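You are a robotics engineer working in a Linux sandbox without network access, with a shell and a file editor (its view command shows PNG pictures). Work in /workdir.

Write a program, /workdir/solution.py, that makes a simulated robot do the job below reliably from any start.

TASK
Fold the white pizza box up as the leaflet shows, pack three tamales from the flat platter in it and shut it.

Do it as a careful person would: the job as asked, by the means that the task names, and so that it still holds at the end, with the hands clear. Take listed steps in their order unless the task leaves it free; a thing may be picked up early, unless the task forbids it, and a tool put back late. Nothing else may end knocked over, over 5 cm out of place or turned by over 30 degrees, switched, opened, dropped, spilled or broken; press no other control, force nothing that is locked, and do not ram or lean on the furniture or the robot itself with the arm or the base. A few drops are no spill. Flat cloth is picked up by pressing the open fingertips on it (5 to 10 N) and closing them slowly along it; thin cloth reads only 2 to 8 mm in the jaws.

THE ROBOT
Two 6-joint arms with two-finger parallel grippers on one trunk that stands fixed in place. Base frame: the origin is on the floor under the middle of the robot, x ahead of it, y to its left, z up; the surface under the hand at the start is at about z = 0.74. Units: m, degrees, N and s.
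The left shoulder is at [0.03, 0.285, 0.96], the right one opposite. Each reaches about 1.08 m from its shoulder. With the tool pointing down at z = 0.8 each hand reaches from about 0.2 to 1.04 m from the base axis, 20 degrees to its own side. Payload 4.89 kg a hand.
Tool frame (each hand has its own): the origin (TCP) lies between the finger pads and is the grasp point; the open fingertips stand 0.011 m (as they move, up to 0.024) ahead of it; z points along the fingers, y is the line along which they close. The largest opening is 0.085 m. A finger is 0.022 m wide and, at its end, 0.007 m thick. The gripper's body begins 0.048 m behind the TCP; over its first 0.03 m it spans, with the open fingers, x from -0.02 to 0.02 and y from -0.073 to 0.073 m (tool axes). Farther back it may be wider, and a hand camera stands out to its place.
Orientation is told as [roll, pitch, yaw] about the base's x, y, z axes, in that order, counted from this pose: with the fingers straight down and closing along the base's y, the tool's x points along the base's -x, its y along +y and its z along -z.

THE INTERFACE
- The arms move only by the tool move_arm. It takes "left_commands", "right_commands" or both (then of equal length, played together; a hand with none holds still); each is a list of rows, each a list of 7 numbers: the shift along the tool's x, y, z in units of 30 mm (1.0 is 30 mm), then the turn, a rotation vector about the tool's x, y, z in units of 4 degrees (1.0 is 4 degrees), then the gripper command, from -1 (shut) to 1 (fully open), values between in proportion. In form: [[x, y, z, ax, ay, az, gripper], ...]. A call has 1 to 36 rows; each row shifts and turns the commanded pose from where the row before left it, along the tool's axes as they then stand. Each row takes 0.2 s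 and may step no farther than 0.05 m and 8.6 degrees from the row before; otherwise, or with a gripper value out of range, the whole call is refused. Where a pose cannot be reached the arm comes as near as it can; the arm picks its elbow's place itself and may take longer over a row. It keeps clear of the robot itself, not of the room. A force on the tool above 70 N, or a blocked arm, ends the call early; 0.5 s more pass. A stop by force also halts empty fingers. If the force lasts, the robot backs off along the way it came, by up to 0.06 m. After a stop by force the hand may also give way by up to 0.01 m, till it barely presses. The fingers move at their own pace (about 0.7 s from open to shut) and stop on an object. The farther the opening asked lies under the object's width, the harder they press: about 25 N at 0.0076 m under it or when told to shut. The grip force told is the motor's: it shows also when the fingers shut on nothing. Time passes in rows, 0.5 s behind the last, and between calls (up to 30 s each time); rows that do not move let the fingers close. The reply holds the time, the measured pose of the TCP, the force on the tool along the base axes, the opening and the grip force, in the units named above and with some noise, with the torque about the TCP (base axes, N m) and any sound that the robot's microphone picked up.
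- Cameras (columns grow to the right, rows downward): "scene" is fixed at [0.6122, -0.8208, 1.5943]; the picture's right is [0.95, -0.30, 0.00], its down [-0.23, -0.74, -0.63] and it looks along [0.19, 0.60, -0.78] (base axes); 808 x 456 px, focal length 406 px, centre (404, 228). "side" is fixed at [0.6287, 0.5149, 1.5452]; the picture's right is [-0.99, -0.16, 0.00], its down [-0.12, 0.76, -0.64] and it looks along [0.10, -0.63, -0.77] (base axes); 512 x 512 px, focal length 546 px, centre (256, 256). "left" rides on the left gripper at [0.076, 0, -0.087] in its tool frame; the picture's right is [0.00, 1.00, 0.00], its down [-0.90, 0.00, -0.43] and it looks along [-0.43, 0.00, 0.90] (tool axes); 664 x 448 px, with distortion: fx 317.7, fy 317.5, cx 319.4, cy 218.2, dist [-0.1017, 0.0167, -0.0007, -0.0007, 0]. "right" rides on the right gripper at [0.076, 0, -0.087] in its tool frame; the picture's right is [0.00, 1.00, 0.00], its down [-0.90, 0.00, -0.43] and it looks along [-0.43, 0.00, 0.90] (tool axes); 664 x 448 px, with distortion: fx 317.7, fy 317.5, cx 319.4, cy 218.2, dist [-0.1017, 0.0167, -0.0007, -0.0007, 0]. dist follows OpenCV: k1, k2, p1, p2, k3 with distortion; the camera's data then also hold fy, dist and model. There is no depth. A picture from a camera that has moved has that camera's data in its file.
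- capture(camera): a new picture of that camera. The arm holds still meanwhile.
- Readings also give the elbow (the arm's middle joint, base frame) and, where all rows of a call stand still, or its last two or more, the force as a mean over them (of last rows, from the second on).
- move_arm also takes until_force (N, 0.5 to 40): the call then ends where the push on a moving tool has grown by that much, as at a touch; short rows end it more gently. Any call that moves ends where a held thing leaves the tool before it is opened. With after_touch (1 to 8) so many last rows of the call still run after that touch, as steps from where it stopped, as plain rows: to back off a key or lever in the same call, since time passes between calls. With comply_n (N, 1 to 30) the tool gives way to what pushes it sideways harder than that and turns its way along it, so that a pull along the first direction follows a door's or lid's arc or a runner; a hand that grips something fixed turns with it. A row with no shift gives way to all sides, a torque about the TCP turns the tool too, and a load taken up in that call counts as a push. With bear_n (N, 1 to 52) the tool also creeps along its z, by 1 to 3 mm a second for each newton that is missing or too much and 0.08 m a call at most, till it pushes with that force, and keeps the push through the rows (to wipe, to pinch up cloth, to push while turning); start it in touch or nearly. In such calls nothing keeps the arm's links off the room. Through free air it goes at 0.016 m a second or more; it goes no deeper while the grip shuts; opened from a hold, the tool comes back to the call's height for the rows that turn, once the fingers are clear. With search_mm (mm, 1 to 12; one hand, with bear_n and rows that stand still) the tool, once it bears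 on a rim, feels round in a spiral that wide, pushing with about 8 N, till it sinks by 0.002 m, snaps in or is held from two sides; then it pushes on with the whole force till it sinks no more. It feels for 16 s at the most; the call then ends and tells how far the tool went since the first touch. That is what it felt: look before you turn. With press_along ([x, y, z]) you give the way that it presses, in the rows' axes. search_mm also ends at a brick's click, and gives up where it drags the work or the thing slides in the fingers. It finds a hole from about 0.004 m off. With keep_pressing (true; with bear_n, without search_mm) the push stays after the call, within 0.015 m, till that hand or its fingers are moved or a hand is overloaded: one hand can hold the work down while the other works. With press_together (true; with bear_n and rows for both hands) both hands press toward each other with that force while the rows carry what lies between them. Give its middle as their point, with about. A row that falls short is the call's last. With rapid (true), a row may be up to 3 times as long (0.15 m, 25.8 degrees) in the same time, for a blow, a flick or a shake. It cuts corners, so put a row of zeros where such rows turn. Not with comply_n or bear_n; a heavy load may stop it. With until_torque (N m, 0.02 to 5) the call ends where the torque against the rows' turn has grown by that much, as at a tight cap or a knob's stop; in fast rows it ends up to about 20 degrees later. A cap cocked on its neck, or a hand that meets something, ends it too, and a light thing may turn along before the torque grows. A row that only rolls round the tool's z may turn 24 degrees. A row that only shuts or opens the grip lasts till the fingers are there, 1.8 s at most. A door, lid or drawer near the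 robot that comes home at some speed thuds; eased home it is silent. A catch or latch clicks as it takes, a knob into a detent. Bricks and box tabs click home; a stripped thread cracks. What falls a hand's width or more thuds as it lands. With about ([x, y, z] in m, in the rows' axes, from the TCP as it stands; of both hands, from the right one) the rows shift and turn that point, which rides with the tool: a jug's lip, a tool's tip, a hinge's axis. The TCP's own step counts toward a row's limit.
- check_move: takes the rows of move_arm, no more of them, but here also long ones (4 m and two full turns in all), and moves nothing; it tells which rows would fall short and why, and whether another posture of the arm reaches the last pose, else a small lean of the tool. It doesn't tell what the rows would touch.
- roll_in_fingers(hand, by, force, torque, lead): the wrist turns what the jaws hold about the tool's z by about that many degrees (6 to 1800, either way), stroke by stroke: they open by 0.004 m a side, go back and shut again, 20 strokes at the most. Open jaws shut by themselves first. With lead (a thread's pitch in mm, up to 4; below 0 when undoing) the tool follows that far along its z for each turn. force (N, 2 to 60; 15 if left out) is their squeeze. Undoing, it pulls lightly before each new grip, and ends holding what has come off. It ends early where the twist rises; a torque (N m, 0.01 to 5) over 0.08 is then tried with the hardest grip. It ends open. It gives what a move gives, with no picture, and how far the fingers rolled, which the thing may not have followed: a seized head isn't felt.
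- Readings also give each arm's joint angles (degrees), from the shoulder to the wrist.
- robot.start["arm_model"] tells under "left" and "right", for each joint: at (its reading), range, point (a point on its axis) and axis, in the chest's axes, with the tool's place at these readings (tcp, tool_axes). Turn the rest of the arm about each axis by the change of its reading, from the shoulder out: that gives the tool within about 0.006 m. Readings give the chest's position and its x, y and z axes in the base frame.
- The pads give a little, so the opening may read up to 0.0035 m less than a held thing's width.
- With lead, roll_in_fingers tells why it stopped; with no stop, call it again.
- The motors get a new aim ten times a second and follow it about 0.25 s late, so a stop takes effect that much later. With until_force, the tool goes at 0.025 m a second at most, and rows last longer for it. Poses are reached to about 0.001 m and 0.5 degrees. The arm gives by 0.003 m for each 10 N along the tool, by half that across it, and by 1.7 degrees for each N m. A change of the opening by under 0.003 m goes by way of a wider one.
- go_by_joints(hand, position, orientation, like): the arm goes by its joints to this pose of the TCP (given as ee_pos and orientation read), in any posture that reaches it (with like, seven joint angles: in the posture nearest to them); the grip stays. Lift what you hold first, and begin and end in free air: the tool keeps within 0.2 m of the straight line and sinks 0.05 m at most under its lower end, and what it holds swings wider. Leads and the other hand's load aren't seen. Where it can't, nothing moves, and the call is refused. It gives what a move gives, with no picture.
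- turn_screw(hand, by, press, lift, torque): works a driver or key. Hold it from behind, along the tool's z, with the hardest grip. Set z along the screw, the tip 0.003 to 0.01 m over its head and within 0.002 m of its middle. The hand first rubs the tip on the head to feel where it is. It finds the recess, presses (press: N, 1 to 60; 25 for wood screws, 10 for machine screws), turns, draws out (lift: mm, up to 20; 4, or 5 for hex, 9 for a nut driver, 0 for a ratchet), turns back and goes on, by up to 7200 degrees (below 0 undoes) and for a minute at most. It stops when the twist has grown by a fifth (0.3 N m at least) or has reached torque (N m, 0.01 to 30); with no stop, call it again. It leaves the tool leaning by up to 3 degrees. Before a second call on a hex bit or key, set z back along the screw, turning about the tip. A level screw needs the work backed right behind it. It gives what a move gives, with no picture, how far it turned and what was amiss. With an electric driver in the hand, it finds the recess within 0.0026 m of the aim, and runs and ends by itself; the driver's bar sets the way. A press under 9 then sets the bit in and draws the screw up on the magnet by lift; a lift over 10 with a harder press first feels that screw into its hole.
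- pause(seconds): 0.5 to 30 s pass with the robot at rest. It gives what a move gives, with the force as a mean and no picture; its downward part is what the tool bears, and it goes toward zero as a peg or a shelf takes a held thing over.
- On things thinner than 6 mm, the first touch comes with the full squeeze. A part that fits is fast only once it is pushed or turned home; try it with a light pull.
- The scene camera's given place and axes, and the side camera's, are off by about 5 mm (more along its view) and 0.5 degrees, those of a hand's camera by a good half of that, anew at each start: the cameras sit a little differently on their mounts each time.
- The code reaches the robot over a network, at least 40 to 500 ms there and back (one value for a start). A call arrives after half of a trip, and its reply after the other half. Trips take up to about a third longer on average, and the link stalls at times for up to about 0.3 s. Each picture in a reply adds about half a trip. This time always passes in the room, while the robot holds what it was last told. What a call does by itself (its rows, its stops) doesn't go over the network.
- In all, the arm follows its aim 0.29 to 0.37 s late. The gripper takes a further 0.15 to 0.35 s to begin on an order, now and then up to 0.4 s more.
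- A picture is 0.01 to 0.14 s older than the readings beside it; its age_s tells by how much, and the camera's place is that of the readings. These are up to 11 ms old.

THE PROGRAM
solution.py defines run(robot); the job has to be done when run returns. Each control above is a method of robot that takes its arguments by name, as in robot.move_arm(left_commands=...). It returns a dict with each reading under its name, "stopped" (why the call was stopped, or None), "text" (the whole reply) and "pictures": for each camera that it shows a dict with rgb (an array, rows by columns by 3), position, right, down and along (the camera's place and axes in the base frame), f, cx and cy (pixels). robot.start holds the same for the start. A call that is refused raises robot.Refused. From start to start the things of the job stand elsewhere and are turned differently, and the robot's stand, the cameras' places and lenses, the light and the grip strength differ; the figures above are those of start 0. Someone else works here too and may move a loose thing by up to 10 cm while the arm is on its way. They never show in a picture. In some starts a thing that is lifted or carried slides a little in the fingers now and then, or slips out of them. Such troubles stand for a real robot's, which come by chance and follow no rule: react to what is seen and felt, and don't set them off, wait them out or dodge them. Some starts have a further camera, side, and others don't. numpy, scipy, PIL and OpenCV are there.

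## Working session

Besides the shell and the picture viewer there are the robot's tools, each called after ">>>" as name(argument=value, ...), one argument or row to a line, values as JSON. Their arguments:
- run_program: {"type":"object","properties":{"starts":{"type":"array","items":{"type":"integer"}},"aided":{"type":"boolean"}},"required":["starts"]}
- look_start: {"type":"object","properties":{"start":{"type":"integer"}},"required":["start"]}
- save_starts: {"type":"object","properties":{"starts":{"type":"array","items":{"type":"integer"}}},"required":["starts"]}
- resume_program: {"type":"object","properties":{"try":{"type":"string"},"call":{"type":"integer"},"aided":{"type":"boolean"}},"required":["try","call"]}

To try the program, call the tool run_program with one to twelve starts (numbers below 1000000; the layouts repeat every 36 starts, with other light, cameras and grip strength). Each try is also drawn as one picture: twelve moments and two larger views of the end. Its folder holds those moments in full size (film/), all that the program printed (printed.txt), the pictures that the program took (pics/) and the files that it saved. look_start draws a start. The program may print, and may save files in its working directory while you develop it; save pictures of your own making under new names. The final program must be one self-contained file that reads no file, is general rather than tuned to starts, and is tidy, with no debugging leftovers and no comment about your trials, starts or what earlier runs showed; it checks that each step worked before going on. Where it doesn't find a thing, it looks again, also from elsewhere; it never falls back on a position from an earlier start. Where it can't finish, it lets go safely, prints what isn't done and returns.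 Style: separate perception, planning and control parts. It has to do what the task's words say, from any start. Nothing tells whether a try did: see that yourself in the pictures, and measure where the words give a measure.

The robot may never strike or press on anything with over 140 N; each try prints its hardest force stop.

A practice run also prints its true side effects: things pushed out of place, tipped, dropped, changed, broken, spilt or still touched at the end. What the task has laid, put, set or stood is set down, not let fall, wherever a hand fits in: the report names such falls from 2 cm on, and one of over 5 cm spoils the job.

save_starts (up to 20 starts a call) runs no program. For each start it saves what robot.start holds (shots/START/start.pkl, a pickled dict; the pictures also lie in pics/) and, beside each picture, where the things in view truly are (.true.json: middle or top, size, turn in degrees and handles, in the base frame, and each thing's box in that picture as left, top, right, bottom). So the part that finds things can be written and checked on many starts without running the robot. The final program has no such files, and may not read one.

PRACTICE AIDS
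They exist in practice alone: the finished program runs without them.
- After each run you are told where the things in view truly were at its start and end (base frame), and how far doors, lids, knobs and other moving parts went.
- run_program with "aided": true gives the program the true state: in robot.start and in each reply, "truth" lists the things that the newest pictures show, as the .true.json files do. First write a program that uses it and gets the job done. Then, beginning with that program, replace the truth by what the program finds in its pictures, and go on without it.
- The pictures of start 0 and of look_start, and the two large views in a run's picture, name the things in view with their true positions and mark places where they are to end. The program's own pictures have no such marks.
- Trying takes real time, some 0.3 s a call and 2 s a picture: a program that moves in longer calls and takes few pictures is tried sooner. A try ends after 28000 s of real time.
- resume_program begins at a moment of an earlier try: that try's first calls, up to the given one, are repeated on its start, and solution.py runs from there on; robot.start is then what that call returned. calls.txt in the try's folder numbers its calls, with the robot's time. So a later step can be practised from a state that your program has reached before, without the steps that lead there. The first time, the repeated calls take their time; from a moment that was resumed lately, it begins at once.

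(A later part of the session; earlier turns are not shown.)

>>> run_program(
  starts=[193,230,267,305,342,379,416,453,490,527,564,601],
  aided=true,
)

```text
start 193: the program ran to its end; ended at 594 s after 298 calls; force stops 0; side effects: none; picture: runs/032_start193/film.png
truly, at the start (base frame, m): white pizza box middle [0.737, -0.105, 0.741], turned -171.0 degrees; tamale middle [0.891, 0.323, 0.759], turned -17.0 degrees; white pizza box inside top [0.738, -0.107, 0.743], turned -171.0 degrees; tamale middle [0.864, 0.253, 0.759], turned -23.0 degrees; tamale middle [0.837, 0.183, 0.759], turned -18.0 degrees; white pizza box right side middle [0.626, -0.123, 0.741], turned to -0.0 degrees (shut 90.0, open 0.0); white pizza box right back ear middle [0.645, -0.239, 0.741], turned to 0.0 degrees (shut 90.0, open 0.0); white pizza box right front ear middle [0.607, -0.007, 0.741], turned to -0.0 degrees (shut 90.0, open 0.0); white pizza box back wall middle [0.756, -0.222, 0.741], turned to -0.0 degrees (shut 90.0, open 0.0); white pizza box right lid wing middle [0.673, -0.353, 0.741], turned to 0.0 degrees (shut 90.0, open 0.0); white pizza box front wall middle [0.718, 0.012, 0.741], turned to -0.0 degrees (shut 90.0, open 0.0); white pizza box wall top middle [0.714, 0.041, 0.741], turned to -0.0 degrees (shut 90.0, open 0.0); flat platter middle [0.864, 0.253, 0.744], turned -21.0 degrees; white pizza box inner wall middle [0.709, 0.07, 0.741], turned to -0.0 degrees (shut 90.0, open 0.0); white pizza box lid middle [0.774, -0.333, 0.741], turned to 0.0 degrees (shut 90.0, open 0.0); white pizza box left side middle [0.849, -0.087, 0.741], turned to -0.0 degrees (shut 90.0, open 0.0)
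truly, at the end (base frame, m): white pizza box middle [0.722, -0.088, 0.741], turned 178.0 degrees; tamale middle [0.728, -0.042, 0.754], turned -2.0 degrees; white pizza box inside top [0.722, -0.09, 0.743], turned 178.0 degrees; tamale middle [0.728, -0.089, 0.754], turned -1.0 degrees; white pizza box wall top middle [0.724, 0.0, 0.795], turned to 84.9 degrees (shut 90.0, open 0.0); white pizza box right back ear middle [0.662, -0.175, 0.768], turned to 89.7 degrees (shut 90.0, open 0.0); white pizza box back wall middle [0.719, -0.181, 0.768], turned to 87.8 degrees (shut 90.0, open 0.0); white pizza box right front ear middle [0.667, 0.002, 0.768], turned to 89.6 degrees (shut 90.0, open 0.0); white pizza box front wall middle [0.724, 0.003, 0.768], turned to 89.5 degrees (shut 90.0, open 0.0); white pizza box inner wall middle [0.724, -0.004, 0.769], turned to 94.3 degrees (shut 90.0, open 0.0); white pizza box left back ear middle [0.777, -0.178, 0.768], turned to 89.7 degrees (shut 90.0, open 0.0); white pizza box lid flap middle [0.724, -0.008, 0.767], turned to 85.7 degrees (shut 90.0, open 0.0); white pizza box lid middle [0.722, -0.095, 0.792], turned to 94.1 degrees (shut 90.0, open 0.0); white pizza box left front ear middle [0.782, -0.002, 0.768], turned to 89.6 degrees (shut 90.0, open 0.0); white pizza box right lid wing middle [0.64, -0.09, 0.771], turned to 92.0 degrees (shut 90.0, open 0.0); white pizza box right side middle [0.635, -0.086, 0.768], turned to 89.6 degrees (shut 90.0, open 0.0)
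truly, parts that move: white pizza box right side turns from 90 (shut) to 0 (open) degrees: -0 at the start, -0 to 149.7 on the way, 89.6 at the end; white pizza box right back ear turns from 90 (shut) to 0 (open) degrees: 0 at the start, -39.5 to 162.5 on the way, 89.7 at the end; white pizza box right front ear turns from 90 (shut) to 0 (open) degrees: -0 at the start, -39.6 to 158.5 on the way, 89.6 at the end; white pizza box back wall turns from 90 (shut) to 0 (open) degrees: -0 at the start, -1 to 90.5 on the way, 87.8 at the end; white pizza box right lid wing turns from 90 (shut) to 0 (open) degrees: 0 at the start, 0 to 160 on the way, 92 at the end; white pizza box front wall turns from 90 (shut) to 0 (open) degrees: -0 at the start, -0 to 89.9 on the way, 89.5 at the end; white pizza box wall top turns from 90 (shut) to 0 (open) degrees: -0 at the start, -0 to 97.4 on the way, 84.9 at the end; white pizza box inner wall turns from 90 (shut) to 0 (open) degrees: -0 at the start, -0.2 to 109.2 on the way, 94.3 at the end
The box is folded, packed and shut.

start 230: the program ran to its end; ended at 615 s after 308 calls; force stops 0; side effects: none; picture: runs/032_start230/film.png
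truly, at the start (base frame, m): white pizza box middle [0.697, -0.225, 0.741], turned 163.0 degrees; tamale middle [0.863, 0.139, 0.759], turned -119.0 degrees; white pizza box inside top [0.696, -0.227, 0.743], turned 163.0 degrees; tamale middle [0.93, 0.104, 0.759], turned -113.0 degrees; tamale middle [0.796, 0.174, 0.759], turned -114.0 degrees; white pizza box right side middle [0.589, -0.192, 0.741], turned to -0.0 degrees (shut 90.0, open 0.0); white pizza box right back ear middle [0.554, -0.305, 0.741], turned to 0.0 degrees (shut 90.0, open 0.0); white pizza box right front ear middle [0.623, -0.08, 0.741], turned to -0.0 degrees (shut 90.0, open 0.0); white pizza box back wall middle [0.662, -0.338, 0.741], turned to -0.0 degrees (shut 90.0, open 0.0); white pizza box right lid wing middle [0.53, -0.42, 0.741], turned to 0.0 degrees (shut 90.0, open 0.0); white pizza box front wall middle [0.732, -0.112, 0.741], turned to -0.0 degrees (shut 90.0, open 0.0); white pizza box wall top middle [0.74, -0.084, 0.741], turned to -0.0 degrees (shut 90.0, open 0.0); flat platter middle [0.863, 0.139, 0.744], turned -117.0 degrees; white pizza box lid middle [0.629, -0.446, 0.741], turned to 0.0 degrees (shut 90.0, open 0.0); white pizza box inner wall middle [0.749, -0.056, 0.741], turned to -0.0 degrees (shut 90.0, open 0.0); white pizza box left side middle [0.805, -0.259, 0.741], turned to -0.0 degrees (shut 90.0, open 0.0)
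truly, at the end (base frame, m): white pizza box middle [0.67, -0.091, 0.741], turned 179.0 degrees; white pizza box inside top [0.67, -0.093, 0.743], turned 179.0 degrees; tamale middle [0.671, -0.093, 0.754], turned 179.0 degrees; tamale middle [0.668, -0.149, 0.754], turned 179.0 degrees; white pizza box wall top middle [0.671, -0.003, 0.795], turned to 83.9 degrees (shut 90.0, open 0.0); white pizza box back wall middle [0.668, -0.184, 0.768], turned to 87.8 degrees (shut 90.0, open 0.0); white pizza box right back ear middle [0.611, -0.179, 0.768], turned to 89.5 degrees (shut 90.0, open 0.0); white pizza box left back ear middle [0.726, -0.18, 0.768], turned to 89.7 degrees (shut 90.0, open 0.0); white pizza box front wall middle [0.671, 0.001, 0.768], turned to 89.5 degrees (shut 90.0, open 0.0); white pizza box inner wall middle [0.671, -0.006, 0.769], turned to 95.3 degrees (shut 90.0, open 0.0); white pizza box right front ear middle [0.613, -0.002, 0.768], turned to 89.6 degrees (shut 90.0, open 0.0); white pizza box lid middle [0.669, -0.098, 0.792], turned to 94.0 degrees (shut 90.0, open 0.0); white pizza box lid flap middle [0.671, -0.011, 0.767], turned to 85.8 degrees (shut 90.0, open 0.0); white pizza box left front ear middle [0.728, -0.003, 0.768], turned to 89.6 degrees (shut 90.0, open 0.0); white pizza box right lid wing middle [0.588, -0.094, 0.771], turned to 92.2 degrees (shut 90.0, open 0.0); white pizza box left lid wing middle [0.75, -0.096, 0.771], turned to 93.1 degrees (shut 90.0, open 0.0)
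truly, parts that move: white pizza box right side turns from 90 (shut) to 0 (open) degrees: -0 at the start, -0 to 155.3 on the way, 89.9 at the end; white pizza box right back ear turns from 90 (shut) to 0 (open) degrees: 0 at the start, -59.9 to 158.8 on the way, 89.5 at the end; white pizza box right front ear turns from 90 (shut) to 0 (open) degrees: -0 at the start, -59.9 to 159.8 on the way, 89.6 at the end; white pizza box back wall turns from 90 (shut) to 0 (open) degrees: -0 at the start, -0.9 to 90.5 on the way, 87.8 at the end; white pizza box right lid wing turns from 90 (shut) to 0 (open) degrees: 0 at the start, 0 to 161.3 on the way, 92.2 at the end; white pizza box front wall turns from 90 (shut) to 0 (open) degrees: -0 at the start, -0 to 90 on the way, 89.5 at the end; white pizza box wall top turns from 90 (shut) to 0 (open) degrees: -0 at the start, -0 to 97 on the way, 83.9 at the end; white pizza box lid turns from 90 (shut) to 0 (open) degrees: 0 at the start, -1.4 to 94 on the way, 94 at the end
The box is folded, packed and shut.

start 267: the program ran to its end; ended at 689 s after 312 calls; force stops 0; side effects: none; picture: runs/032_start267/film.png
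truly, at the start (base frame, m): white pizza box middle [0.779, -0.097, 0.741], turned -158.0 degrees; tamale middle [0.92, 0.119, 0.759], turned -29.0 degrees; white pizza box inside top [0.779, -0.098, 0.743], turned -158.0 degrees; tamale middle [0.999, 0.246, 0.759], turned -28.0 degrees; tamale middle [0.96, 0.182, 0.759], turned -34.0 degrees; white pizza box inner wall middle [0.713, 0.068, 0.741], turned to -0.0 degrees (shut 90.0, open 0.0); white pizza box right side middle [0.674, -0.139, 0.741], turned to 0.0 degrees (shut 90.0, open 0.0); white pizza box wall top middle [0.724, 0.041, 0.741], turned to -0.0 degrees (shut 90.0, open 0.0); white pizza box right back ear middle [0.717, -0.248, 0.741], turned to 0.0 degrees (shut 90.0, open 0.0); white pizza box right front ear middle [0.63, -0.029, 0.741], turned to -0.0 degrees (shut 90.0, open 0.0); white pizza box front wall middle [0.735, 0.013, 0.741], turned to -0.0 degrees (shut 90.0, open 0.0); white pizza box left front ear middle [0.84, 0.054, 0.741], turned to -0.0 degrees (shut 90.0, open 0.0); flat platter middle [0.96, 0.182, 0.744], turned -32.0 degrees; white pizza box right lid wing middle [0.77, -0.353, 0.741], turned to 0.0 degrees (shut 90.0, open 0.0); white pizza box back wall middle [0.823, -0.206, 0.741], turned to -0.0 degrees (shut 90.0, open 0.0)
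truly, at the end (base frame, m): white pizza box middle [0.719, -0.086, 0.741], turned -180.0 degrees; tamale middle [0.724, -0.045, 0.754], turned 0.0 degrees; tamale middle [0.725, -0.093, 0.754], turned -2.0 degrees; tamale middle [0.728, -0.143, 0.754], turned 0.0 degrees; white pizza box wall top middle [0.719, 0.002, 0.794], turned to 91.8 degrees (shut 90.0, open 0.0); white pizza box back wall middle [0.72, -0.179, 0.768], turned to 87.7 degrees (shut 90.0, open 0.0); white pizza box right front ear middle [0.662, 0.002, 0.768], turned to 89.6 degrees (shut 90.0, open 0.0); white pizza box front wall middle [0.719, 0.006, 0.768], turned to 89.5 degrees (shut 90.0, open 0.0); white pizza box inner wall middle [0.719, -0.002, 0.768], turned to 87.5 degrees (shut 90.0, open 0.0); white pizza box left back ear middle [0.777, -0.175, 0.768], turned to 89.5 degrees (shut 90.0, open 0.0); white pizza box lid flap middle [0.719, -0.006, 0.766], turned to 85.4 degrees (shut 90.0, open 0.0); white pizza box lid middle [0.719, -0.093, 0.791], turned to 94.3 degrees (shut 90.0, open 0.0); white pizza box left front ear middle [0.777, 0.002, 0.768], turned to 89.6 degrees (shut 90.0, open 0.0); white pizza box right lid wing middle [0.638, -0.091, 0.77], turned to 92.2 degrees (shut 90.0, open 0.0); white pizza box right side middle [0.633, -0.086, 0.768], turned to 89.8 degrees (shut 90.0, open 0.0); white pizza box left lid wing middle [0.8, -0.091, 0.77], turned to 92.7 degrees (shut 90.0, open 0.0)
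truly, parts that move: white pizza box inner wall turns from 90 (shut) to 0 (open) degrees: -0 at the start, -0.4 to 109.3 on the way, 87.5 at the end; white pizza box right side turns from 90 (shut) to 0 (open) degrees: 0 at the start, 0 to 156.4 on the way, 89.8 at the end; white pizza box wall top turns from 90 (shut) to 0 (open) degrees: -0 at the start, -0 to 97.3 on the way, 91.8 at the end; white pizza box right back ear turns from 90 (shut) to 0 (open) degrees: 0 at the start, -63.5 to 160 on the way, 89.5 at the end; white pizza box right front ear turns from 90 (shut) to 0 (open) degrees: -0 at the start, -63.6 to 156.5 on the way, 89.6 at the end; white pizza box front wall turns from 90 (shut) to 0 (open) degrees: -0 at the start, -0 to 90 on the way, 89.5 at the end; white pizza box left front ear turns from 90 (shut) to 0 (open) degrees: -0 at the start, -27.9 to 157.1 on the way, 89.6 at the end; white pizza box right lid wing turns from 90 (shut) to 0 (open) degrees: 0 at the start, 0 to 163.5 on the way, 92.2 at the end
The box is folded, packed and shut.

start 305: the program ran to its end; ended at 690 s after 318 calls; force stops 0; side effects: none; picture: runs/032_start305/film.png
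truly, at the start (base frame, m): white pizza box middle [0.819, -0.176, 0.741], turned 165.0 degrees; tamale middle [0.916, 0.302, 0.759], turned 157.0 degrees; white pizza box inside top [0.819, -0.178, 0.743], turned 165.0 degrees; tamale middle [0.882, 0.234, 0.759], turned 152.0 degrees; tamale middle [0.849, 0.167, 0.759], turned 158.0 degrees; white pizza box right back ear middle [0.679, -0.259, 0.741], turned to 0.0 degrees (shut 90.0, open 0.0); white pizza box right lid wing middle [0.657, -0.375, 0.741], turned to 0.0 degrees (shut 90.0, open 0.0); white pizza box right side middle [0.71, -0.146, 0.741], turned to 0.0 degrees (shut 90.0, open 0.0); white pizza box back wall middle [0.788, -0.29, 0.741], turned to -0.0 degrees (shut 90.0, open 0.0); white pizza box lid middle [0.757, -0.399, 0.741], turned to 0.0 degrees (shut 90.0, open 0.0); white pizza box lid flap middle [0.729, -0.503, 0.741], turned to 0.0 degrees (shut 90.0, open 0.0); white pizza box right front ear middle [0.742, -0.032, 0.741], turned to -0.0 degrees (shut 90.0, open 0.0); white pizza box left back ear middle [0.897, -0.319, 0.741], turned to 0.0 degrees (shut 90.0, open 0.0); white pizza box left lid wing middle [0.856, -0.43, 0.741], turned to 0.0 degrees (shut 90.0, open 0.0); white pizza box front wall middle [0.851, -0.062, 0.741], turned to -0.0 degrees (shut 90.0, open 0.0); white pizza box left side middle [0.928, -0.206, 0.741], turned to 0.0 degrees (shut 90.0, open 0.0)
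truly, at the end (base frame, m): white pizza box middle [0.721, -0.089, 0.741], turned -180.0 degrees; tamale middle [0.725, -0.038, 0.754], turned 179.0 degrees; tamale middle [0.72, -0.088, 0.754], turned -179.0 degrees; tamale middle [0.722, -0.147, 0.754], turned -179.0 degrees; white pizza box wall top middle [0.721, -0.001, 0.794], turned to 91.6 degrees (shut 90.0, open 0.0); white pizza box right back ear middle [0.664, -0.178, 0.768], turned to 89.5 degrees (shut 90.0, open 0.0); white pizza box back wall middle [0.721, -0.182, 0.768], turned to 87.7 degrees (shut 90.0, open 0.0); white pizza box right front ear middle [0.664, -0.001, 0.768], turned to 89.6 degrees (shut 90.0, open 0.0); white pizza box front wall middle [0.721, 0.002, 0.768], turned to 89.5 degrees (shut 90.0, open 0.0); white pizza box left back ear middle [0.779, -0.178, 0.768], turned to 89.5 degrees (shut 90.0, open 0.0); white pizza box inner wall middle [0.721, -0.005, 0.768], turned to 87.6 degrees (shut 90.0, open 0.0); white pizza box lid middle [0.721, -0.096, 0.792], turned to 93.9 degrees (shut 90.0, open 0.0); white pizza box lid flap middle [0.721, -0.009, 0.768], turned to 85.9 degrees (shut 90.0, open 0.0); white pizza box left front ear middle [0.778, -0.001, 0.768], turned to 89.6 degrees (shut 90.0, open 0.0); white pizza box right lid wing middle [0.64, -0.094, 0.771], turned to 92.1 degrees (shut 90.0, open 0.0); white pizza box right side middle [0.635, -0.089, 0.768], turned to 89.8 degrees (shut 90.0, open 0.0)
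truly, parts that move: white pizza box right back ear turns from 90 (shut) to 0 (open) degrees: 0 at the start, -60.4 to 159.8 on the way, 89.5 at the end; white pizza box right lid wing turns from 90 (shut) to 0 (open) degrees: 0 at the start, 0 to 165.5 on the way, 92.1 at the end; white pizza box right side turns from 90 (shut) to 0 (open) degrees: 0 at the start, 0 to 155.4 on the way, 89.8 at the end; white pizza box back wall turns from 90 (shut) to 0 (open) degrees: -0 at the start, -1.1 to 90.5 on the way, 87.7 at the end; white pizza box lid turns from 90 (shut) to 0 (open) degrees: 0 at the start, -1.5 to 93.9 on the way, 93.9 at the end; white pizza box lid flap turns from 90 (shut) to 0 (open) degrees: 0 at the start, 0 to 106.8 on the way, 85.9 at the end; white pizza box right front ear turns from 90 (shut) to 0 (open) degrees: -0 at the start, -60.5 to 160.4 on the way, 89.6 at the end; white pizza box left back ear turns from 90 (shut) to 0 (open) degrees: 0 at the start, -22.6 to 158.2 on the way, 89.5 at the end
The box is folded, packed and shut.

start 342: the program ran to its end; ended at 686 s after 314 calls; force stops 0; side effects: none; picture: runs/032_start342/film.png
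truly, at the start (base frame, m): white pizza box middle [0.743, -0.191, 0.741], turned -164.0 degrees; tamale middle [0.811, 0.19, 0.759], turned 55.0 degrees; white pizza box inside top [0.744, -0.192, 0.743], turned -164.0 degrees; tamale middle [0.749, 0.231, 0.759], turned 61.0 degrees; tamale middle [0.874, 0.149, 0.759], turned 60.0 degrees; white pizza box right side middle [0.634, -0.221, 0.741], turned to 0.0 degrees (shut 90.0, open 0.0); white pizza box right back ear middle [0.666, -0.334, 0.741], turned to 0.0 degrees (shut 90.0, open 0.0); white pizza box right front ear middle [0.603, -0.108, 0.741], turned to -0.0 degrees (shut 90.0, open 0.0); white pizza box right lid wing middle [0.707, -0.444, 0.741], turned to 0.0 degrees (shut 90.0, open 0.0); white pizza box back wall middle [0.775, -0.305, 0.741], turned to -0.0 degrees (shut 90.0, open 0.0); white pizza box front wall middle [0.711, -0.077, 0.741], turned to -0.0 degrees (shut 90.0, open 0.0); white pizza box lid middle [0.805, -0.413, 0.741], turned to 0.0 degrees (shut 90.0, open 0.0); white pizza box wall top middle [0.703, -0.048, 0.741], turned to -0.0 degrees (shut 90.0, open 0.0); white pizza box inner wall middle [0.695, -0.02, 0.741], turned to -0.0 degrees (shut 90.0, open 0.0); white pizza box left side middle [0.852, -0.16, 0.741], turned to 0.0 degrees (shut 90.0, open 0.0); white pizza box left back ear middle [0.884, -0.274, 0.741], turned to 0.0 degrees (shut 90.0, open 0.0)
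truly, at the end (base frame, m): white pizza box middle [0.719, -0.09, 0.741], turned 180.0 degrees; tamale middle [0.725, -0.046, 0.754], turned -1.0 degrees; white pizza box inside top [0.719, -0.092, 0.743], turned 180.0 degrees; tamale middle [0.724, -0.091, 0.754], turned 1.0 degrees; tamale middle [0.721, -0.15, 0.754], turned 0.0 degrees; white pizza box wall top middle [0.719, -0.002, 0.794], turned to 91.8 degrees (shut 90.0, open 0.0); white pizza box right back ear middle [0.662, -0.179, 0.768], turned to 89.5 degrees (shut 90.0, open 0.0); white pizza box back wall middle [0.719, -0.183, 0.768], turned to 87.7 degrees (shut 90.0, open 0.0); white pizza box right front ear middle [0.662, -0.002, 0.768], turned to 89.6 degrees (shut 90.0, open 0.0); white pizza box front wall middle [0.719, 0.002, 0.768], turned to 89.5 degrees (shut 90.0, open 0.0); white pizza box inner wall middle [0.719, -0.006, 0.768], turned to 87.4 degrees (shut 90.0, open 0.0); white pizza box left back ear middle [0.777, -0.179, 0.768], turned to 89.5 degrees (shut 90.0, open 0.0); white pizza box lid flap middle [0.719, -0.01, 0.767], turned to 85.6 degrees (shut 90.0, open 0.0); white pizza box lid middle [0.719, -0.097, 0.792], turned to 94.2 degrees (shut 90.0, open 0.0); white pizza box left front ear middle [0.777, -0.002, 0.768], turned to 89.6 degrees (shut 90.0, open 0.0); flat platter middle [0.811, 0.19, 0.744], turned 57.0 degrees
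truly, parts that move: white pizza box right side turns from 90 (shut) to 0 (open) degrees: 0 at the start, 0 to 153.7 on the way, 89.7 at the end; white pizza box right back ear turns from 90 (shut) to 0 (open) degrees: 0 at the start, -54.6 to 156.9 on the way, 89.5 at the end; white pizza box right front ear turns from 90 (shut) to 0 (open) degrees: -0 at the start, -54.7 to 159.1 on the way, 89.6 at the end; white pizza box right lid wing turns from 90 (shut) to 0 (open) degrees: 0 at the start, 0 to 165.5 on the way, 92 at the end; white pizza box back wall turns from 90 (shut) to 0 (open) degrees: -0 at the start, -1.1 to 90.5 on the way, 87.7 at the end; white pizza box front wall turns from 90 (shut) to 0 (open) degrees: -0 at the start, -0 to 89.9 on the way, 89.5 at the end; white pizza box lid turns from 90 (shut) to 0 (open) degrees: 0 at the start, -1.4 to 94.2 on the way, 94.2 at the end; white pizza box wall top turns from 90 (shut) to 0 (open) degrees: -0 at the start, -0 to 96.7 on the way, 91.8 at the end
The box is folded, packed and shut.

start 379: the program ran to its end; ended at 686 s after 309 calls; force stops 0; side effects: none; picture: runs/032_start379/film.png
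truly, at the start (base frame, m): white pizza box middle [0.821, -0.1, 0.741], turned -175.0 degrees; tamale middle [0.764, 0.313, 0.759], turned -129.0 degrees; white pizza box inside top [0.821, -0.102, 0.743], turned -175.0 degrees; tamale middle [0.82, 0.263, 0.759], turned -134.0 degrees; tamale middle [0.875, 0.212, 0.759], turned -128.0 degrees; white pizza box right back ear middle [0.72, -0.227, 0.741], turned to 0.0 degrees (shut 90.0, open 0.0); white pizza box right side middle [0.708, -0.11, 0.741], turned to 0.0 degrees (shut 90.0, open 0.0); white pizza box right lid wing middle [0.741, -0.343, 0.741], turned to 0.0 degrees (shut 90.0, open 0.0); white pizza box back wall middle [0.832, -0.218, 0.741], turned to -0.0 degrees (shut 90.0, open 0.0); flat platter middle [0.82, 0.263, 0.744], turned -132.0 degrees; white pizza box right front ear middle [0.698, 0.007, 0.741], turned to -0.0 degrees (shut 90.0, open 0.0); white pizza box lid middle [0.843, -0.33, 0.741], turned to 0.0 degrees (shut 90.0, open 0.0); white pizza box inner wall middle [0.805, 0.077, 0.741], turned to -0.0 degrees (shut 90.0, open 0.0); white pizza box lid flap middle [0.853, -0.438, 0.741], turned to 0.0 degrees (shut 90.0, open 0.0); white pizza box front wall middle [0.81, 0.018, 0.741], turned to -0.0 degrees (shut 90.0, open 0.0); white pizza box wall top middle [0.807, 0.048, 0.741], turned to -0.0 degrees (shut 90.0, open 0.0)
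truly, at the end (base frame, m): white pizza box middle [0.726, -0.085, 0.741], turned 179.0 degrees; tamale middle [0.727, -0.037, 0.754], turned 179.0 degrees; white pizza box inside top [0.726, -0.087, 0.743], turned 179.0 degrees; tamale middle [0.724, -0.085, 0.754], turned -179.0 degrees; tamale middle [0.724, -0.144, 0.754], turned 180.0 degrees; white pizza box wall top middle [0.727, 0.004, 0.795], turned to 85.4 degrees (shut 90.0, open 0.0); white pizza box right back ear middle [0.668, -0.173, 0.768], turned to 89.5 degrees (shut 90.0, open 0.0); white pizza box back wall middle [0.725, -0.178, 0.768], turned to 87.7 degrees (shut 90.0, open 0.0); white pizza box front wall middle [0.727, 0.007, 0.768], turned to 89.5 degrees (shut 90.0, open 0.0); white pizza box inner wall middle [0.727, 0.0, 0.769], turned to 93.8 degrees (shut 90.0, open 0.0); white pizza box lid flap middle [0.727, -0.005, 0.767], turned to 85.9 degrees (shut 90.0, open 0.0); white pizza box left back ear middle [0.782, -0.174, 0.768], turned to 89.5 degrees (shut 90.0, open 0.0); white pizza box lid middle [0.726, -0.092, 0.792], turned to 93.9 degrees (shut 90.0, open 0.0); white pizza box left front ear middle [0.785, 0.003, 0.768], turned to 89.6 degrees (shut 90.0, open 0.0); white pizza box right lid wing middle [0.645, -0.088, 0.771], turned to 92.2 degrees (shut 90.0, open 0.0); white pizza box right side middle [0.64, -0.084, 0.768], turned to 90.1 degrees (shut 90.0, open 0.0)
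truly, parts that move: white pizza box right back ear turns from 90 (shut) to 0 (open) degrees: 0 at the start, -51.9 to 161.3 on the way, 89.5 at the end; white pizza box right side turns from 90 (shut) to 0 (open) degrees: 0 at the start, 0 to 152.9 on the way, 90.1 at the end; white pizza box right lid wing turns from 90 (shut) to 0 (open) degrees: 0 at the start, 0 to 160.1 on the way, 92.2 at the end; white pizza box back wall turns from 90 (shut) to 0 (open) degrees: -0 at the start, -1.1 to 90.5 on the way, 87.7 at the end; white pizza box right front ear turns from 90 (shut) to 0 (open) degrees: -0 at the start, -51.9 to 159.3 on the way, 89.6 at the end; white pizza box lid turns from 90 (shut) to 0 (open) degrees: 0 at the start, -1.5 to 93.9 on the way, 93.9 at the end; white pizza box inner wall turns from 90 (shut) to 0 (open) degrees: -0 at the start, -0.1 to 108.7 on the way, 93.8 at the end; white pizza box lid flap turns from 90 (shut) to 0 (open) degrees: 0 at the start, 0 to 104.6 on the way, 85.9 at the end
The box is folded, packed and shut.

start 416: the program ran to its end; ended at 649 s after 310 calls; force stops 0; side effects: none; picture: runs/032_start416/film.png
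truly, at the start (base frame, m): white pizza box middle [0.794, -0.187, 0.741], turned -154.0 degrees; tamale middle [0.74, 0.224, 0.759], turned -115.0 degrees; white pizza box inside top [0.795, -0.189, 0.743], turned -154.0 degrees; tamale middle [0.872, 0.152, 0.759], turned -114.0 degrees; tamale middle [0.806, 0.188, 0.759], turned -120.0 degrees; white pizza box right front ear middle [0.642, -0.13, 0.741], turned to -0.0 degrees (shut 90.0, open 0.0); white pizza box right side middle [0.692, -0.236, 0.741], turned to 0.0 degrees (shut 90.0, open 0.0); white pizza box front wall middle [0.743, -0.081, 0.741], turned to -0.0 degrees (shut 90.0, open 0.0); white pizza box wall top middle [0.73, -0.054, 0.741], turned to -0.0 degrees (shut 90.0, open 0.0); white pizza box inner wall middle [0.717, -0.027, 0.741], turned to -0.0 degrees (shut 90.0, open 0.0); white pizza box right back ear middle [0.743, -0.342, 0.741], turned to 0.0 degrees (shut 90.0, open 0.0); white pizza box back wall middle [0.845, -0.294, 0.741], turned to -0.0 degrees (shut 90.0, open 0.0); white pizza box left front ear middle [0.845, -0.033, 0.741], turned to -0.0 degrees (shut 90.0, open 0.0); white pizza box left side middle [0.896, -0.139, 0.741], turned to 0.0 degrees (shut 90.0, open 0.0); white pizza box right lid wing middle [0.803, -0.444, 0.741], turned to 0.0 degrees (shut 90.0, open 0.0); flat platter middle [0.806, 0.188, 0.744], turned -118.0 degrees
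truly, at the end (base frame, m): white pizza box middle [0.718, -0.091, 0.741], turned 179.0 degrees; tamale middle [0.719, -0.044, 0.754], turned 178.0 degrees; white pizza box inside top [0.718, -0.092, 0.743], turned 179.0 degrees; tamale middle [0.716, -0.091, 0.754], turned 179.0 degrees; tamale middle [0.717, -0.149, 0.754], turned 178.0 degrees; white pizza box wall top middle [0.719, -0.002, 0.794], turned to 91.3 degrees (shut 90.0, open 0.0); white pizza box right back ear middle [0.659, -0.178, 0.768], turned to 89.5 degrees (shut 90.0, open 0.0); white pizza box back wall middle [0.716, -0.183, 0.768], turned to 87.7 degrees (shut 90.0, open 0.0); white pizza box right front ear middle [0.662, -0.001, 0.768], turned to 89.6 degrees (shut 90.0, open 0.0); white pizza box front wall middle [0.719, 0.001, 0.768], turned to 89.5 degrees (shut 90.0, open 0.0); white pizza box left back ear middle [0.774, -0.18, 0.768], turned to 89.5 degrees (shut 90.0, open 0.0); white pizza box inner wall middle [0.719, -0.006, 0.768], turned to 87.9 degrees (shut 90.0, open 0.0); white pizza box lid middle [0.718, -0.098, 0.791], turned to 94.2 degrees (shut 90.0, open 0.0); white pizza box lid flap middle [0.719, -0.01, 0.766], turned to 85.5 degrees (shut 90.0, open 0.0); white pizza box left front ear middle [0.777, -0.003, 0.768], turned to 89.6 degrees (shut 90.0, open 0.0); flat platter middle [0.806, 0.188, 0.744], turned -118.0 degrees
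truly, parts that move: white pizza box right front ear turns from 90 (shut) to 0 (open) degrees: -0 at the start, -45.9 to 159 on the way, 89.6 at the end; white pizza box right side turns from 90 (shut) to 0 (open) degrees: 0 at the start, 0 to 151.3 on the way, 89.6 at the end; white pizza box front wall turns from 90 (shut) to 0 (open) degrees: -0 at the start, -0 to 90 on the way, 89.5 at the end; white pizza box wall top turns from 90 (shut) to 0 (open) degrees: -0 at the start, -0 to 97.4 on the way, 91.3 at the end; white pizza box inner wall turns from 90 (shut) to 0 (open) degrees: -0 at the start, -0.4 to 109.9 on the way, 87.9 at the end; white pizza box right back ear turns from 90 (shut) to 0 (open) degrees: 0 at the start, -45.8 to 158.9 on the way, 89.5 at the end; white pizza box back wall turns from 90 (shut) to 0 (open) degrees: -0 at the start, -1.2 to 90.5 on the way, 87.7 at the end; white pizza box left front ear turns from 90 (shut) to 0 (open) degrees: -0 at the start, -31.9 to 158 on the way, 89.6 at the end
The box is folded, packed and shut.

start 453: the program ran to its end; ended at 639 s after 318 calls; force stops 0; side effects: none; picture: runs/032_start453/film.png
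truly, at the start (base frame, m): white pizza box middle [0.749, -0.223, 0.741], turned 165.0 degrees; tamale middle [0.779, 0.172, 0.759], turned -24.0 degrees; white pizza box inside top [0.749, -0.225, 0.743], turned 165.0 degrees; tamale middle [0.807, 0.242, 0.759], turned -18.0 degrees; tamale middle [0.751, 0.103, 0.759], turned -19.0 degrees; flat platter middle [0.779, 0.172, 0.744], turned -22.0 degrees; white pizza box back wall middle [0.718, -0.337, 0.741], turned to -0.0 degrees (shut 90.0, open 0.0); white pizza box right back ear middle [0.609, -0.307, 0.741], turned to 0.0 degrees (shut 90.0, open 0.0); white pizza box right side middle [0.64, -0.193, 0.741], turned to 0.0 degrees (shut 90.0, open 0.0); white pizza box left back ear middle [0.827, -0.366, 0.741], turned to 0.0 degrees (shut 90.0, open 0.0); white pizza box left side middle [0.858, -0.253, 0.741], turned to 0.0 degrees (shut 90.0, open 0.0); white pizza box lid middle [0.688, -0.446, 0.741], turned to 0.0 degrees (shut 90.0, open 0.0); white pizza box front wall middle [0.78, -0.109, 0.741], turned to -0.0 degrees (shut 90.0, open 0.0); white pizza box right lid wing middle [0.588, -0.422, 0.741], turned to 0.0 degrees (shut 90.0, open 0.0); white pizza box right front ear middle [0.671, -0.08, 0.741], turned to -0.0 degrees (shut 90.0, open 0.0); white pizza box left lid wing middle [0.786, -0.477, 0.741], turned to 0.0 degrees (shut 90.0, open 0.0)
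truly, at the end (base frame, m): white pizza box middle [0.667, -0.096, 0.741], turned 179.0 degrees; tamale middle [0.675, -0.052, 0.754], turned -1.0 degrees; white pizza box inside top [0.667, -0.098, 0.743], turned 179.0 degrees; tamale middle [0.671, -0.1, 0.754], turned 0.0 degrees; tamale middle [0.674, -0.154, 0.754], turned -2.0 degrees; white pizza box wall top middle [0.668, -0.007, 0.795], turned to 90.2 degrees (shut 90.0, open 0.0); white pizza box back wall middle [0.666, -0.189, 0.768], turned to 87.8 degrees (shut 90.0, open 0.0); white pizza box right back ear middle [0.609, -0.184, 0.768], turned to 89.5 degrees (shut 90.0, open 0.0); white pizza box left back ear middle [0.724, -0.185, 0.768], turned to 89.5 degrees (shut 90.0, open 0.0); white pizza box front wall middle [0.669, -0.004, 0.768], turned to 89.5 degrees (shut 90.0, open 0.0); white pizza box lid middle [0.667, -0.103, 0.792], turned to 94.2 degrees (shut 90.0, open 0.0); white pizza box inner wall middle [0.668, -0.011, 0.768], turned to 89.0 degrees (shut 90.0, open 0.0); white pizza box right front ear middle [0.611, -0.007, 0.768], turned to 89.6 degrees (shut 90.0, open 0.0); white pizza box lid flap middle [0.668, -0.016, 0.767], turned to 85.6 degrees (shut 90.0, open 0.0); white pizza box left front ear middle [0.726, -0.008, 0.768], turned to 89.6 degrees (shut 90.0, open 0.0); flat platter middle [0.779, 0.172, 0.744], turned -22.0 degrees
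truly, parts that move: white pizza box back wall turns from 90 (shut) to 0 (open) degrees: -0 at the start, -1.1 to 90.5 on the way, 87.8 at the end; white pizza box right back ear turns from 90 (shut) to 0 (open) degrees: 0 at the start, -53.1 to 160.9 on the way, 89.5 at the end; white pizza box right side turns from 90 (shut) to 0 (open) degrees: 0 at the start, 0 to 153.3 on the way, 89.6 at the end; white pizza box left back ear turns from 90 (shut) to 0 (open) degrees: 0 at the start, -28 to 158.1 on the way, 89.5 at the end; white pizza box left side turns from 90 (shut) to 0 (open) degrees: 0 at the start, 0 to 147 on the way, 89.6 at the end; white pizza box lid turns from 90 (shut) to 0 (open) degrees: 0 at the start, -1.4 to 94.2 on the way, 94.2 at the end; white pizza box front wall turns from 90 (shut) to 0 (open) degrees: -0 at the start, -0 to 89.9 on the way, 89.5 at the end; white pizza box right lid wing turns from 90 (shut) to 0 (open) degrees: 0 at the start, 0 to 162.1 on the way, 92.3 at the end
The box is folded, packed and shut.

start 490: the program ran to its end; ended at 684 s after 323 calls; force stops 1, the hardest at 70 N; side effects: none; picture: runs/032_start490/film.png
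truly, at the start (base frame, m): white pizza box middle [0.793, -0.225, 0.741], turned 177.0 degrees; tamale middle [0.834, 0.168, 0.759], turned -49.0 degrees; white pizza box inside top [0.793, -0.226, 0.743], turned 177.0 degrees; tamale middle [0.888, 0.22, 0.759], turned -43.0 degrees; tamale middle [0.779, 0.117, 0.759], turned -44.0 degrees; white pizza box right side middle [0.68, -0.219, 0.741], turned to 0.0 degrees (shut 90.0, open 0.0); white pizza box right back ear middle [0.674, -0.336, 0.741], turned to 0.0 degrees (shut 90.0, open 0.0); white pizza box right front ear middle [0.687, -0.101, 0.741], turned to -0.0 degrees (shut 90.0, open 0.0); white pizza box back wall middle [0.787, -0.343, 0.741], turned to -0.0 degrees (shut 90.0, open 0.0); white pizza box front wall middle [0.799, -0.106, 0.741], turned to -0.0 degrees (shut 90.0, open 0.0); white pizza box wall top middle [0.801, -0.077, 0.741], turned to -0.0 degrees (shut 90.0, open 0.0); white pizza box inner wall middle [0.803, -0.047, 0.741], turned to -0.0 degrees (shut 90.0, open 0.0); white pizza box right lid wing middle [0.678, -0.454, 0.741], turned to 0.0 degrees (shut 90.0, open 0.0); white pizza box left side middle [0.906, -0.231, 0.741], turned to 0.0 degrees (shut 90.0, open 0.0); white pizza box lid middle [0.781, -0.456, 0.741], turned to 0.0 degrees (shut 90.0, open 0.0); white pizza box left back ear middle [0.9, -0.348, 0.741], turned to 0.0 degrees (shut 90.0, open 0.0)
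truly, at the end (base frame, m): white pizza box middle [0.669, -0.088, 0.741], turned 180.0 degrees; tamale middle [0.674, -0.04, 0.754], turned 1.0 degrees; tamale middle [0.673, -0.092, 0.754], turned 1.0 degrees; tamale middle [0.67, -0.147, 0.754], turned -1.0 degrees; white pizza box wall top middle [0.669, 0.0, 0.795], turned to 87.7 degrees (shut 90.0, open 0.0); white pizza box back wall middle [0.668, -0.181, 0.768], turned to 87.7 degrees (shut 90.0, open 0.0); white pizza box right back ear middle [0.611, -0.176, 0.768], turned to 89.6 degrees (shut 90.0, open 0.0); white pizza box left back ear middle [0.726, -0.177, 0.768], turned to 89.6 degrees (shut 90.0, open 0.0); white pizza box front wall middle [0.669, 0.004, 0.768], turned to 89.5 degrees (shut 90.0, open 0.0); white pizza box inner wall middle [0.669, -0.004, 0.769], turned to 91.5 degrees (shut 90.0, open 0.0); white pizza box lid flap middle [0.669, -0.008, 0.767], turned to 85.7 degrees (shut 90.0, open 0.0); white pizza box left front ear middle [0.727, 0.0, 0.768], turned to 89.6 degrees (shut 90.0, open 0.0); white pizza box lid middle [0.669, -0.095, 0.792], turned to 94.0 degrees (shut 90.0, open 0.0); white pizza box right lid wing middle [0.587, -0.092, 0.771], turned to 91.9 degrees (shut 90.0, open 0.0); flat platter middle [0.834, 0.168, 0.744], turned -47.0 degrees; white pizza box left lid wing middle [0.749, -0.093, 0.771], turned to 94.4 degrees (shut 90.0, open 0.0)
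truly, parts that move: white pizza box right side turns from 90 (shut) to 0 (open) degrees: 0 at the start, 0 to 153.3 on the way, 89.6 at the end; white pizza box right back ear turns from 90 (shut) to 0 (open) degrees: 0 at the start, -53 to 161 on the way, 89.6 at the end; white pizza box right front ear turns from 90 (shut) to 0 (open) degrees: -0 at the start, -53 to 157.1 on the way, 89.6 at the end; white pizza box back wall turns from 90 (shut) to 0 (open) degrees: -0 at the start, -1.1 to 90.5 on the way, 87.7 at the end; white pizza box front wall turns from 90 (shut) to 0 (open) degrees: -0 at the start, -0 to 89.9 on the way, 89.5 at the end; white pizza box wall top turns from 90 (shut) to 0 (open) degrees: -0 at the start, -0 to 97.2 on the way, 87.7 at the end; white pizza box inner wall turns from 90 (shut) to 0 (open) degrees: -0 at the start, -0.4 to 108.9 on the way, 91.5 at the end; white pizza box right lid wing turns from 90 (shut) to 0 (open) degrees: 0 at the start, 0 to 162.6 on the way, 91.9 at the end
Trouble in folding up the near side: stopped in row 11 (right hand): the force on the tool passed its limit at 70 N (the readings are from after the stop); the commanded pose is now the measured one
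The box is folded, packed and shut.

start 527: the program ran to its end; ended at 680 s after 338 calls; force stops 0; side effects: none; picture: runs/032_start527/film.png
truly, at the start (base frame, m): white pizza box middle [0.77, -0.221, 0.741], turned 137.0 degrees; tamale middle [0.918, 0.136, 0.759], turned -95.0 degrees; white pizza box inside top [0.769, -0.222, 0.743], turned 137.0 degrees; tamale middle [0.844, 0.148, 0.759], turned -101.0 degrees; tamale middle [0.77, 0.159, 0.759], turned -96.0 degrees; white pizza box right back ear middle [0.608, -0.229, 0.741], turned to 0.0 degrees (shut 90.0, open 0.0); white pizza box back wall middle [0.689, -0.307, 0.741], turned to -0.0 degrees (shut 90.0, open 0.0); white pizza box right lid wing middle [0.535, -0.321, 0.741], turned to 0.0 degrees (shut 90.0, open 0.0); white pizza box lid middle [0.612, -0.389, 0.741], turned to -0.0 degrees (shut 90.0, open 0.0); white pizza box right side middle [0.688, -0.143, 0.741], turned to 0.0 degrees (shut 90.0, open 0.0); white pizza box left back ear middle [0.772, -0.384, 0.741], turned to 0.0 degrees (shut 90.0, open 0.0); white pizza box left lid wing middle [0.684, -0.462, 0.741], turned to 0.0 degrees (shut 90.0, open 0.0); white pizza box lid flap middle [0.537, -0.468, 0.741], turned to 0.0 degrees (shut 90.0, open 0.0); white pizza box left side middle [0.853, -0.299, 0.741], turned to -0.0 degrees (shut 90.0, open 0.0); flat platter middle [0.844, 0.148, 0.744], turned -99.0 degrees; white pizza box right front ear middle [0.769, -0.058, 0.741], turned to -0.0 degrees (shut 90.0, open 0.0)
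truly, at the end (base frame, m): white pizza box middle [0.67, -0.089, 0.741], turned 179.0 degrees; tamale middle [0.672, -0.045, 0.754], turned -1.0 degrees; white pizza box inside top [0.67, -0.09, 0.743], turned 179.0 degrees; tamale middle [0.67, -0.097, 0.754], turned -1.0 degrees; tamale middle [0.67, -0.148, 0.754], turned -1.0 degrees; white pizza box wall top middle [0.671, 0.0, 0.795], turned to 81.9 degrees (shut 90.0, open 0.0); white pizza box back wall middle [0.668, -0.181, 0.768], turned to 88.3 degrees (shut 90.0, open 0.0); white pizza box right back ear middle [0.611, -0.176, 0.768], turned to 90.4 degrees (shut 90.0, open 0.0); white pizza box front wall middle [0.671, 0.003, 0.768], turned to 89.5 degrees (shut 90.0, open 0.0); white pizza box left back ear middle [0.726, -0.177, 0.768], turned to 90.4 degrees (shut 90.0, open 0.0); white pizza box inner wall middle [0.671, -0.004, 0.769], turned to 97.2 degrees (shut 90.0, open 0.0); white pizza box right front ear middle [0.613, 0.0, 0.768], turned to 89.6 degrees (shut 90.0, open 0.0); white pizza box lid flap middle [0.671, -0.008, 0.766], turned to 86.0 degrees (shut 90.0, open 0.0); white pizza box left front ear middle [0.728, -0.001, 0.768], turned to 89.6 degrees (shut 90.0, open 0.0); white pizza box lid middle [0.669, -0.095, 0.791], turned to 93.9 degrees (shut 90.0, open 0.0); white pizza box right lid wing middle [0.588, -0.092, 0.77], turned to 91.8 degrees (shut 90.0, open 0.0)
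truly, parts that move: white pizza box right back ear turns from 90 (shut) to 0 (open) degrees: 0 at the start, -51.5 to 163.5 on the way, 90.4 at the end; white pizza box back wall turns from 90 (shut) to 0 (open) degrees: -0 at the start, -0.9 to 90.5 on the way, 88.3 at the end; white pizza box right lid wing turns from 90 (shut) to 0 (open) degrees: 0 at the start, 0 to 159 on the way, 91.8 at the end; white pizza box lid turns from 90 (shut) to 0 (open) degrees: -0 at the start, -1.6 to 93.9 on the way, 93.9 at the end; white pizza box right side turns from 90 (shut) to 0 (open) degrees: 0 at the start, 0 to 152.9 on the way, 89.6 at the end; white pizza box left back ear turns from 90 (shut) to 0 (open) degrees: 0 at the start, -27.9 to 156 on the way, 90.4 at the end; white pizza box left lid wing turns from 90 (shut) to 0 (open) degrees: 0 at the start, 0 to 161.2 on the way, 93.8 at the end; white pizza box lid flap turns from 90 (shut) to 0 (open) degrees: 0 at the start, 0 to 111 on the way, 86 at the end
Trouble in packing the third tamale: a finger met something on the way down
The box is folded, packed and shut.

start 564: the program ran to its end; ended at 616 s after 309 calls; force stops 0; side effects: none; picture: runs/032_start564/film.png
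truly, at the start (base frame, m): white pizza box middle [0.724, -0.243, 0.741], turned 168.0 degrees; tamale middle [0.947, 0.201, 0.759], turned 128.0 degrees; white pizza box inside top [0.723, -0.245, 0.743], turned 168.0 degrees; tamale middle [0.824, 0.115, 0.759], turned 129.0 degrees; tamale middle [0.886, 0.158, 0.759], turned 123.0 degrees; white pizza box right side middle [0.613, -0.219, 0.741], turned to 0.0 degrees (shut 90.0, open 0.0); white pizza box right back ear middle [0.588, -0.334, 0.741], turned to 0.0 degrees (shut 90.0, open 0.0); white pizza box right front ear middle [0.638, -0.104, 0.741], turned to -0.0 degrees (shut 90.0, open 0.0); white pizza box back wall middle [0.699, -0.359, 0.741], turned to -0.0 degrees (shut 90.0, open 0.0); white pizza box front wall middle [0.749, -0.128, 0.741], turned to -0.0 degrees (shut 90.0, open 0.0); white pizza box wall top middle [0.755, -0.098, 0.741], turned to -0.0 degrees (shut 90.0, open 0.0); white pizza box left side middle [0.834, -0.267, 0.741], turned to 0.0 degrees (shut 90.0, open 0.0); white pizza box right lid wing middle [0.573, -0.451, 0.741], turned to 0.0 degrees (shut 90.0, open 0.0); white pizza box inner wall middle [0.761, -0.07, 0.741], turned to -0.0 degrees (shut 90.0, open 0.0); white pizza box lid middle [0.675, -0.469, 0.741], turned to 0.0 degrees (shut 90.0, open 0.0); white pizza box left back ear middle [0.809, -0.382, 0.741], turned to 0.0 degrees (shut 90.0, open 0.0)
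truly, at the end (base frame, m): white pizza box middle [0.667, -0.085, 0.741], turned 179.0 degrees; tamale middle [0.671, -0.039, 0.754], turned 179.0 degrees; white pizza box inside top [0.667, -0.087, 0.743], turned 179.0 degrees; tamale middle [0.668, -0.088, 0.754], turned 179.0 degrees; tamale middle [0.668, -0.144, 0.754], turned 179.0 degrees; white pizza box wall top middle [0.668, 0.003, 0.795], turned to 88.2 degrees (shut 90.0, open 0.0); white pizza box back wall middle [0.666, -0.178, 0.768], turned to 87.7 degrees (shut 90.0, open 0.0); white pizza box right back ear middle [0.609, -0.173, 0.768], turned to 89.5 degrees (shut 90.0, open 0.0); white pizza box left back ear middle [0.723, -0.174, 0.768], turned to 89.6 degrees (shut 90.0, open 0.0); white pizza box front wall middle [0.668, 0.007, 0.768], turned to 89.5 degrees (shut 90.0, open 0.0); white pizza box inner wall middle [0.668, 0.0, 0.769], turned to 91.0 degrees (shut 90.0, open 0.0); white pizza box right front ear middle [0.611, 0.004, 0.768], turned to 89.6 degrees (shut 90.0, open 0.0); white pizza box lid flap middle [0.668, -0.005, 0.768], turned to 85.9 degrees (shut 90.0, open 0.0); white pizza box left front ear middle [0.725, 0.003, 0.768], turned to 89.6 degrees (shut 90.0, open 0.0); white pizza box lid middle [0.667, -0.092, 0.792], turned to 93.9 degrees (shut 90.0, open 0.0); white pizza box right lid wing middle [0.585, -0.088, 0.771], turned to 91.9 degrees (shut 90.0, open 0.0)
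truly, parts that move: white pizza box right side turns from 90 (shut) to 0 (open) degrees: 0 at the start, 0 to 156.3 on the way, 90.1 at the end; white pizza box right back ear turns from 90 (shut) to 0 (open) degrees: 0 at the start, -63.2 to 160.5 on the way, 89.5 at the end; white pizza box right front ear turns from 90 (shut) to 0 (open) degrees: -0 at the start, -63.3 to 159.2 on the way, 89.6 at the end; white pizza box back wall turns from 90 (shut) to 0 (open) degrees: -0 at the start, -1 to 90.5 on the way, 87.7 at the end; white pizza box front wall turns from 90 (shut) to 0 (open) degrees: -0 at the start, -0 to 89.9 on the way, 89.5 at the end; white pizza box wall top turns from 90 (shut) to 0 (open) degrees: -0 at the start, -0 to 97.3 on the way, 88.2 at the end; white pizza box left side turns from 90 (shut) to 0 (open) degrees: 0 at the start, 0 to 146.8 on the way, 89.5 at the end; white pizza box right lid wing turns from 90 (shut) to 0 (open) degrees: 0 at the start, 0 to 163.3 on the way, 91.9 at the end
The box is folded, packed and shut.

start 601: the program ran to its end; ended at 677 s after 321 calls; force stops 0; side effects: none; picture: runs/032_start601/film.png
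truly, at the start (base frame, m): white pizza box middle [0.713, -0.234, 0.741], turned 147.0 degrees; tamale middle [0.76, 0.198, 0.759], turned 113.0 degrees; white pizza box inside top [0.712, -0.236, 0.743], turned 147.0 degrees; tamale middle [0.692, 0.167, 0.759], turned 119.0 degrees; tamale middle [0.828, 0.229, 0.759], turned 118.0 degrees; white pizza box right back ear middle [0.554, -0.272, 0.741], turned to 0.0 degrees (shut 90.0, open 0.0); white pizza box right side middle [0.618, -0.173, 0.741], turned to 0.0 degrees (shut 90.0, open 0.0); white pizza box right lid wing middle [0.499, -0.376, 0.741], turned to 0.0 degrees (shut 90.0, open 0.0); flat platter middle [0.76, 0.198, 0.744], turned 115.0 degrees; white pizza box back wall middle [0.649, -0.333, 0.741], turned to -0.0 degrees (shut 90.0, open 0.0); white pizza box right front ear middle [0.682, -0.074, 0.741], turned to -0.0 degrees (shut 90.0, open 0.0); white pizza box lid middle [0.587, -0.428, 0.741], turned to 0.0 degrees (shut 90.0, open 0.0); white pizza box front wall middle [0.777, -0.135, 0.741], turned to -0.0 degrees (shut 90.0, open 0.0); white pizza box left back ear middle [0.744, -0.394, 0.741], turned to 0.0 degrees (shut 90.0, open 0.0); white pizza box wall top middle [0.793, -0.11, 0.741], turned to -0.0 degrees (shut 90.0, open 0.0); white pizza box lid flap middle [0.529, -0.519, 0.741], turned to 0.0 degrees (shut 90.0, open 0.0)
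truly, at the end (base frame, m): white pizza box middle [0.674, -0.088, 0.741], turned 180.0 degrees; tamale middle [0.671, -0.038, 0.754], turned -179.0 degrees; white pizza box inside top [0.674, -0.089, 0.743], turned 180.0 degrees; tamale middle [0.671, -0.091, 0.754], turned -179.0 degrees; tamale middle [0.674, -0.147, 0.754], turned -180.0 degrees; white pizza box wall top middle [0.674, 0.001, 0.794], turned to 91.1 degrees (shut 90.0, open 0.0); white pizza box back wall middle [0.674, -0.18, 0.768], turned to 87.7 degrees (shut 90.0, open 0.0); white pizza box right back ear middle [0.616, -0.176, 0.768], turned to 89.5 degrees (shut 90.0, open 0.0); white pizza box left back ear middle [0.731, -0.176, 0.768], turned to 89.5 degrees (shut 90.0, open 0.0); white pizza box front wall middle [0.674, 0.004, 0.768], turned to 89.5 degrees (shut 90.0, open 0.0); white pizza box inner wall middle [0.674, -0.003, 0.768], turned to 88.1 degrees (shut 90.0, open 0.0); white pizza box right front ear middle [0.617, 0.001, 0.768], turned to 89.6 degrees (shut 90.0, open 0.0); white pizza box lid flap middle [0.674, -0.007, 0.767], turned to 85.7 degrees (shut 90.0, open 0.0); white pizza box lid middle [0.674, -0.095, 0.792], turned to 94.0 degrees (shut 90.0, open 0.0); white pizza box left front ear middle [0.731, 0.001, 0.768], turned to 89.6 degrees (shut 90.0, open 0.0); flat platter middle [0.76, 0.198, 0.744], turned 115.0 degrees
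truly, parts that move: white pizza box right back ear turns from 90 (shut) to 0 (open) degrees: 0 at the start, -59.6 to 159.7 on the way, 89.5 at the end; white pizza box right side turns from 90 (shut) to 0 (open) degrees: 0 at the start, 0 to 155.2 on the way, 89.8 at the end; white pizza box right lid wing turns from 90 (shut) to 0 (open) degrees: 0 at the start, 0 to 160.8 on the way, 92.3 at the end; white pizza box back wall turns from 90 (shut) to 0 (open) degrees: -0 at the start, -1 to 90.5 on the way, 87.7 at the end; white pizza box right front ear turns from 90 (shut) to 0 (open) degrees: -0 at the start, -59.6 to 157.5 on the way, 89.6 at the end; white pizza box lid turns from 90 (shut) to 0 (open) degrees: 0 at the start, -1.4 to 94 on the way, 94 at the end; white pizza box front wall turns from 90 (shut) to 0 (open) degrees: -0 at the start, -0 to 90 on the way, 89.5 at the end; white pizza box left back ear turns from 90 (shut) to 0 (open) degrees: 0 at the start, -27.9 to 157.1 on the way, 89.5 at the end
The box is folded, packed and shut.
```

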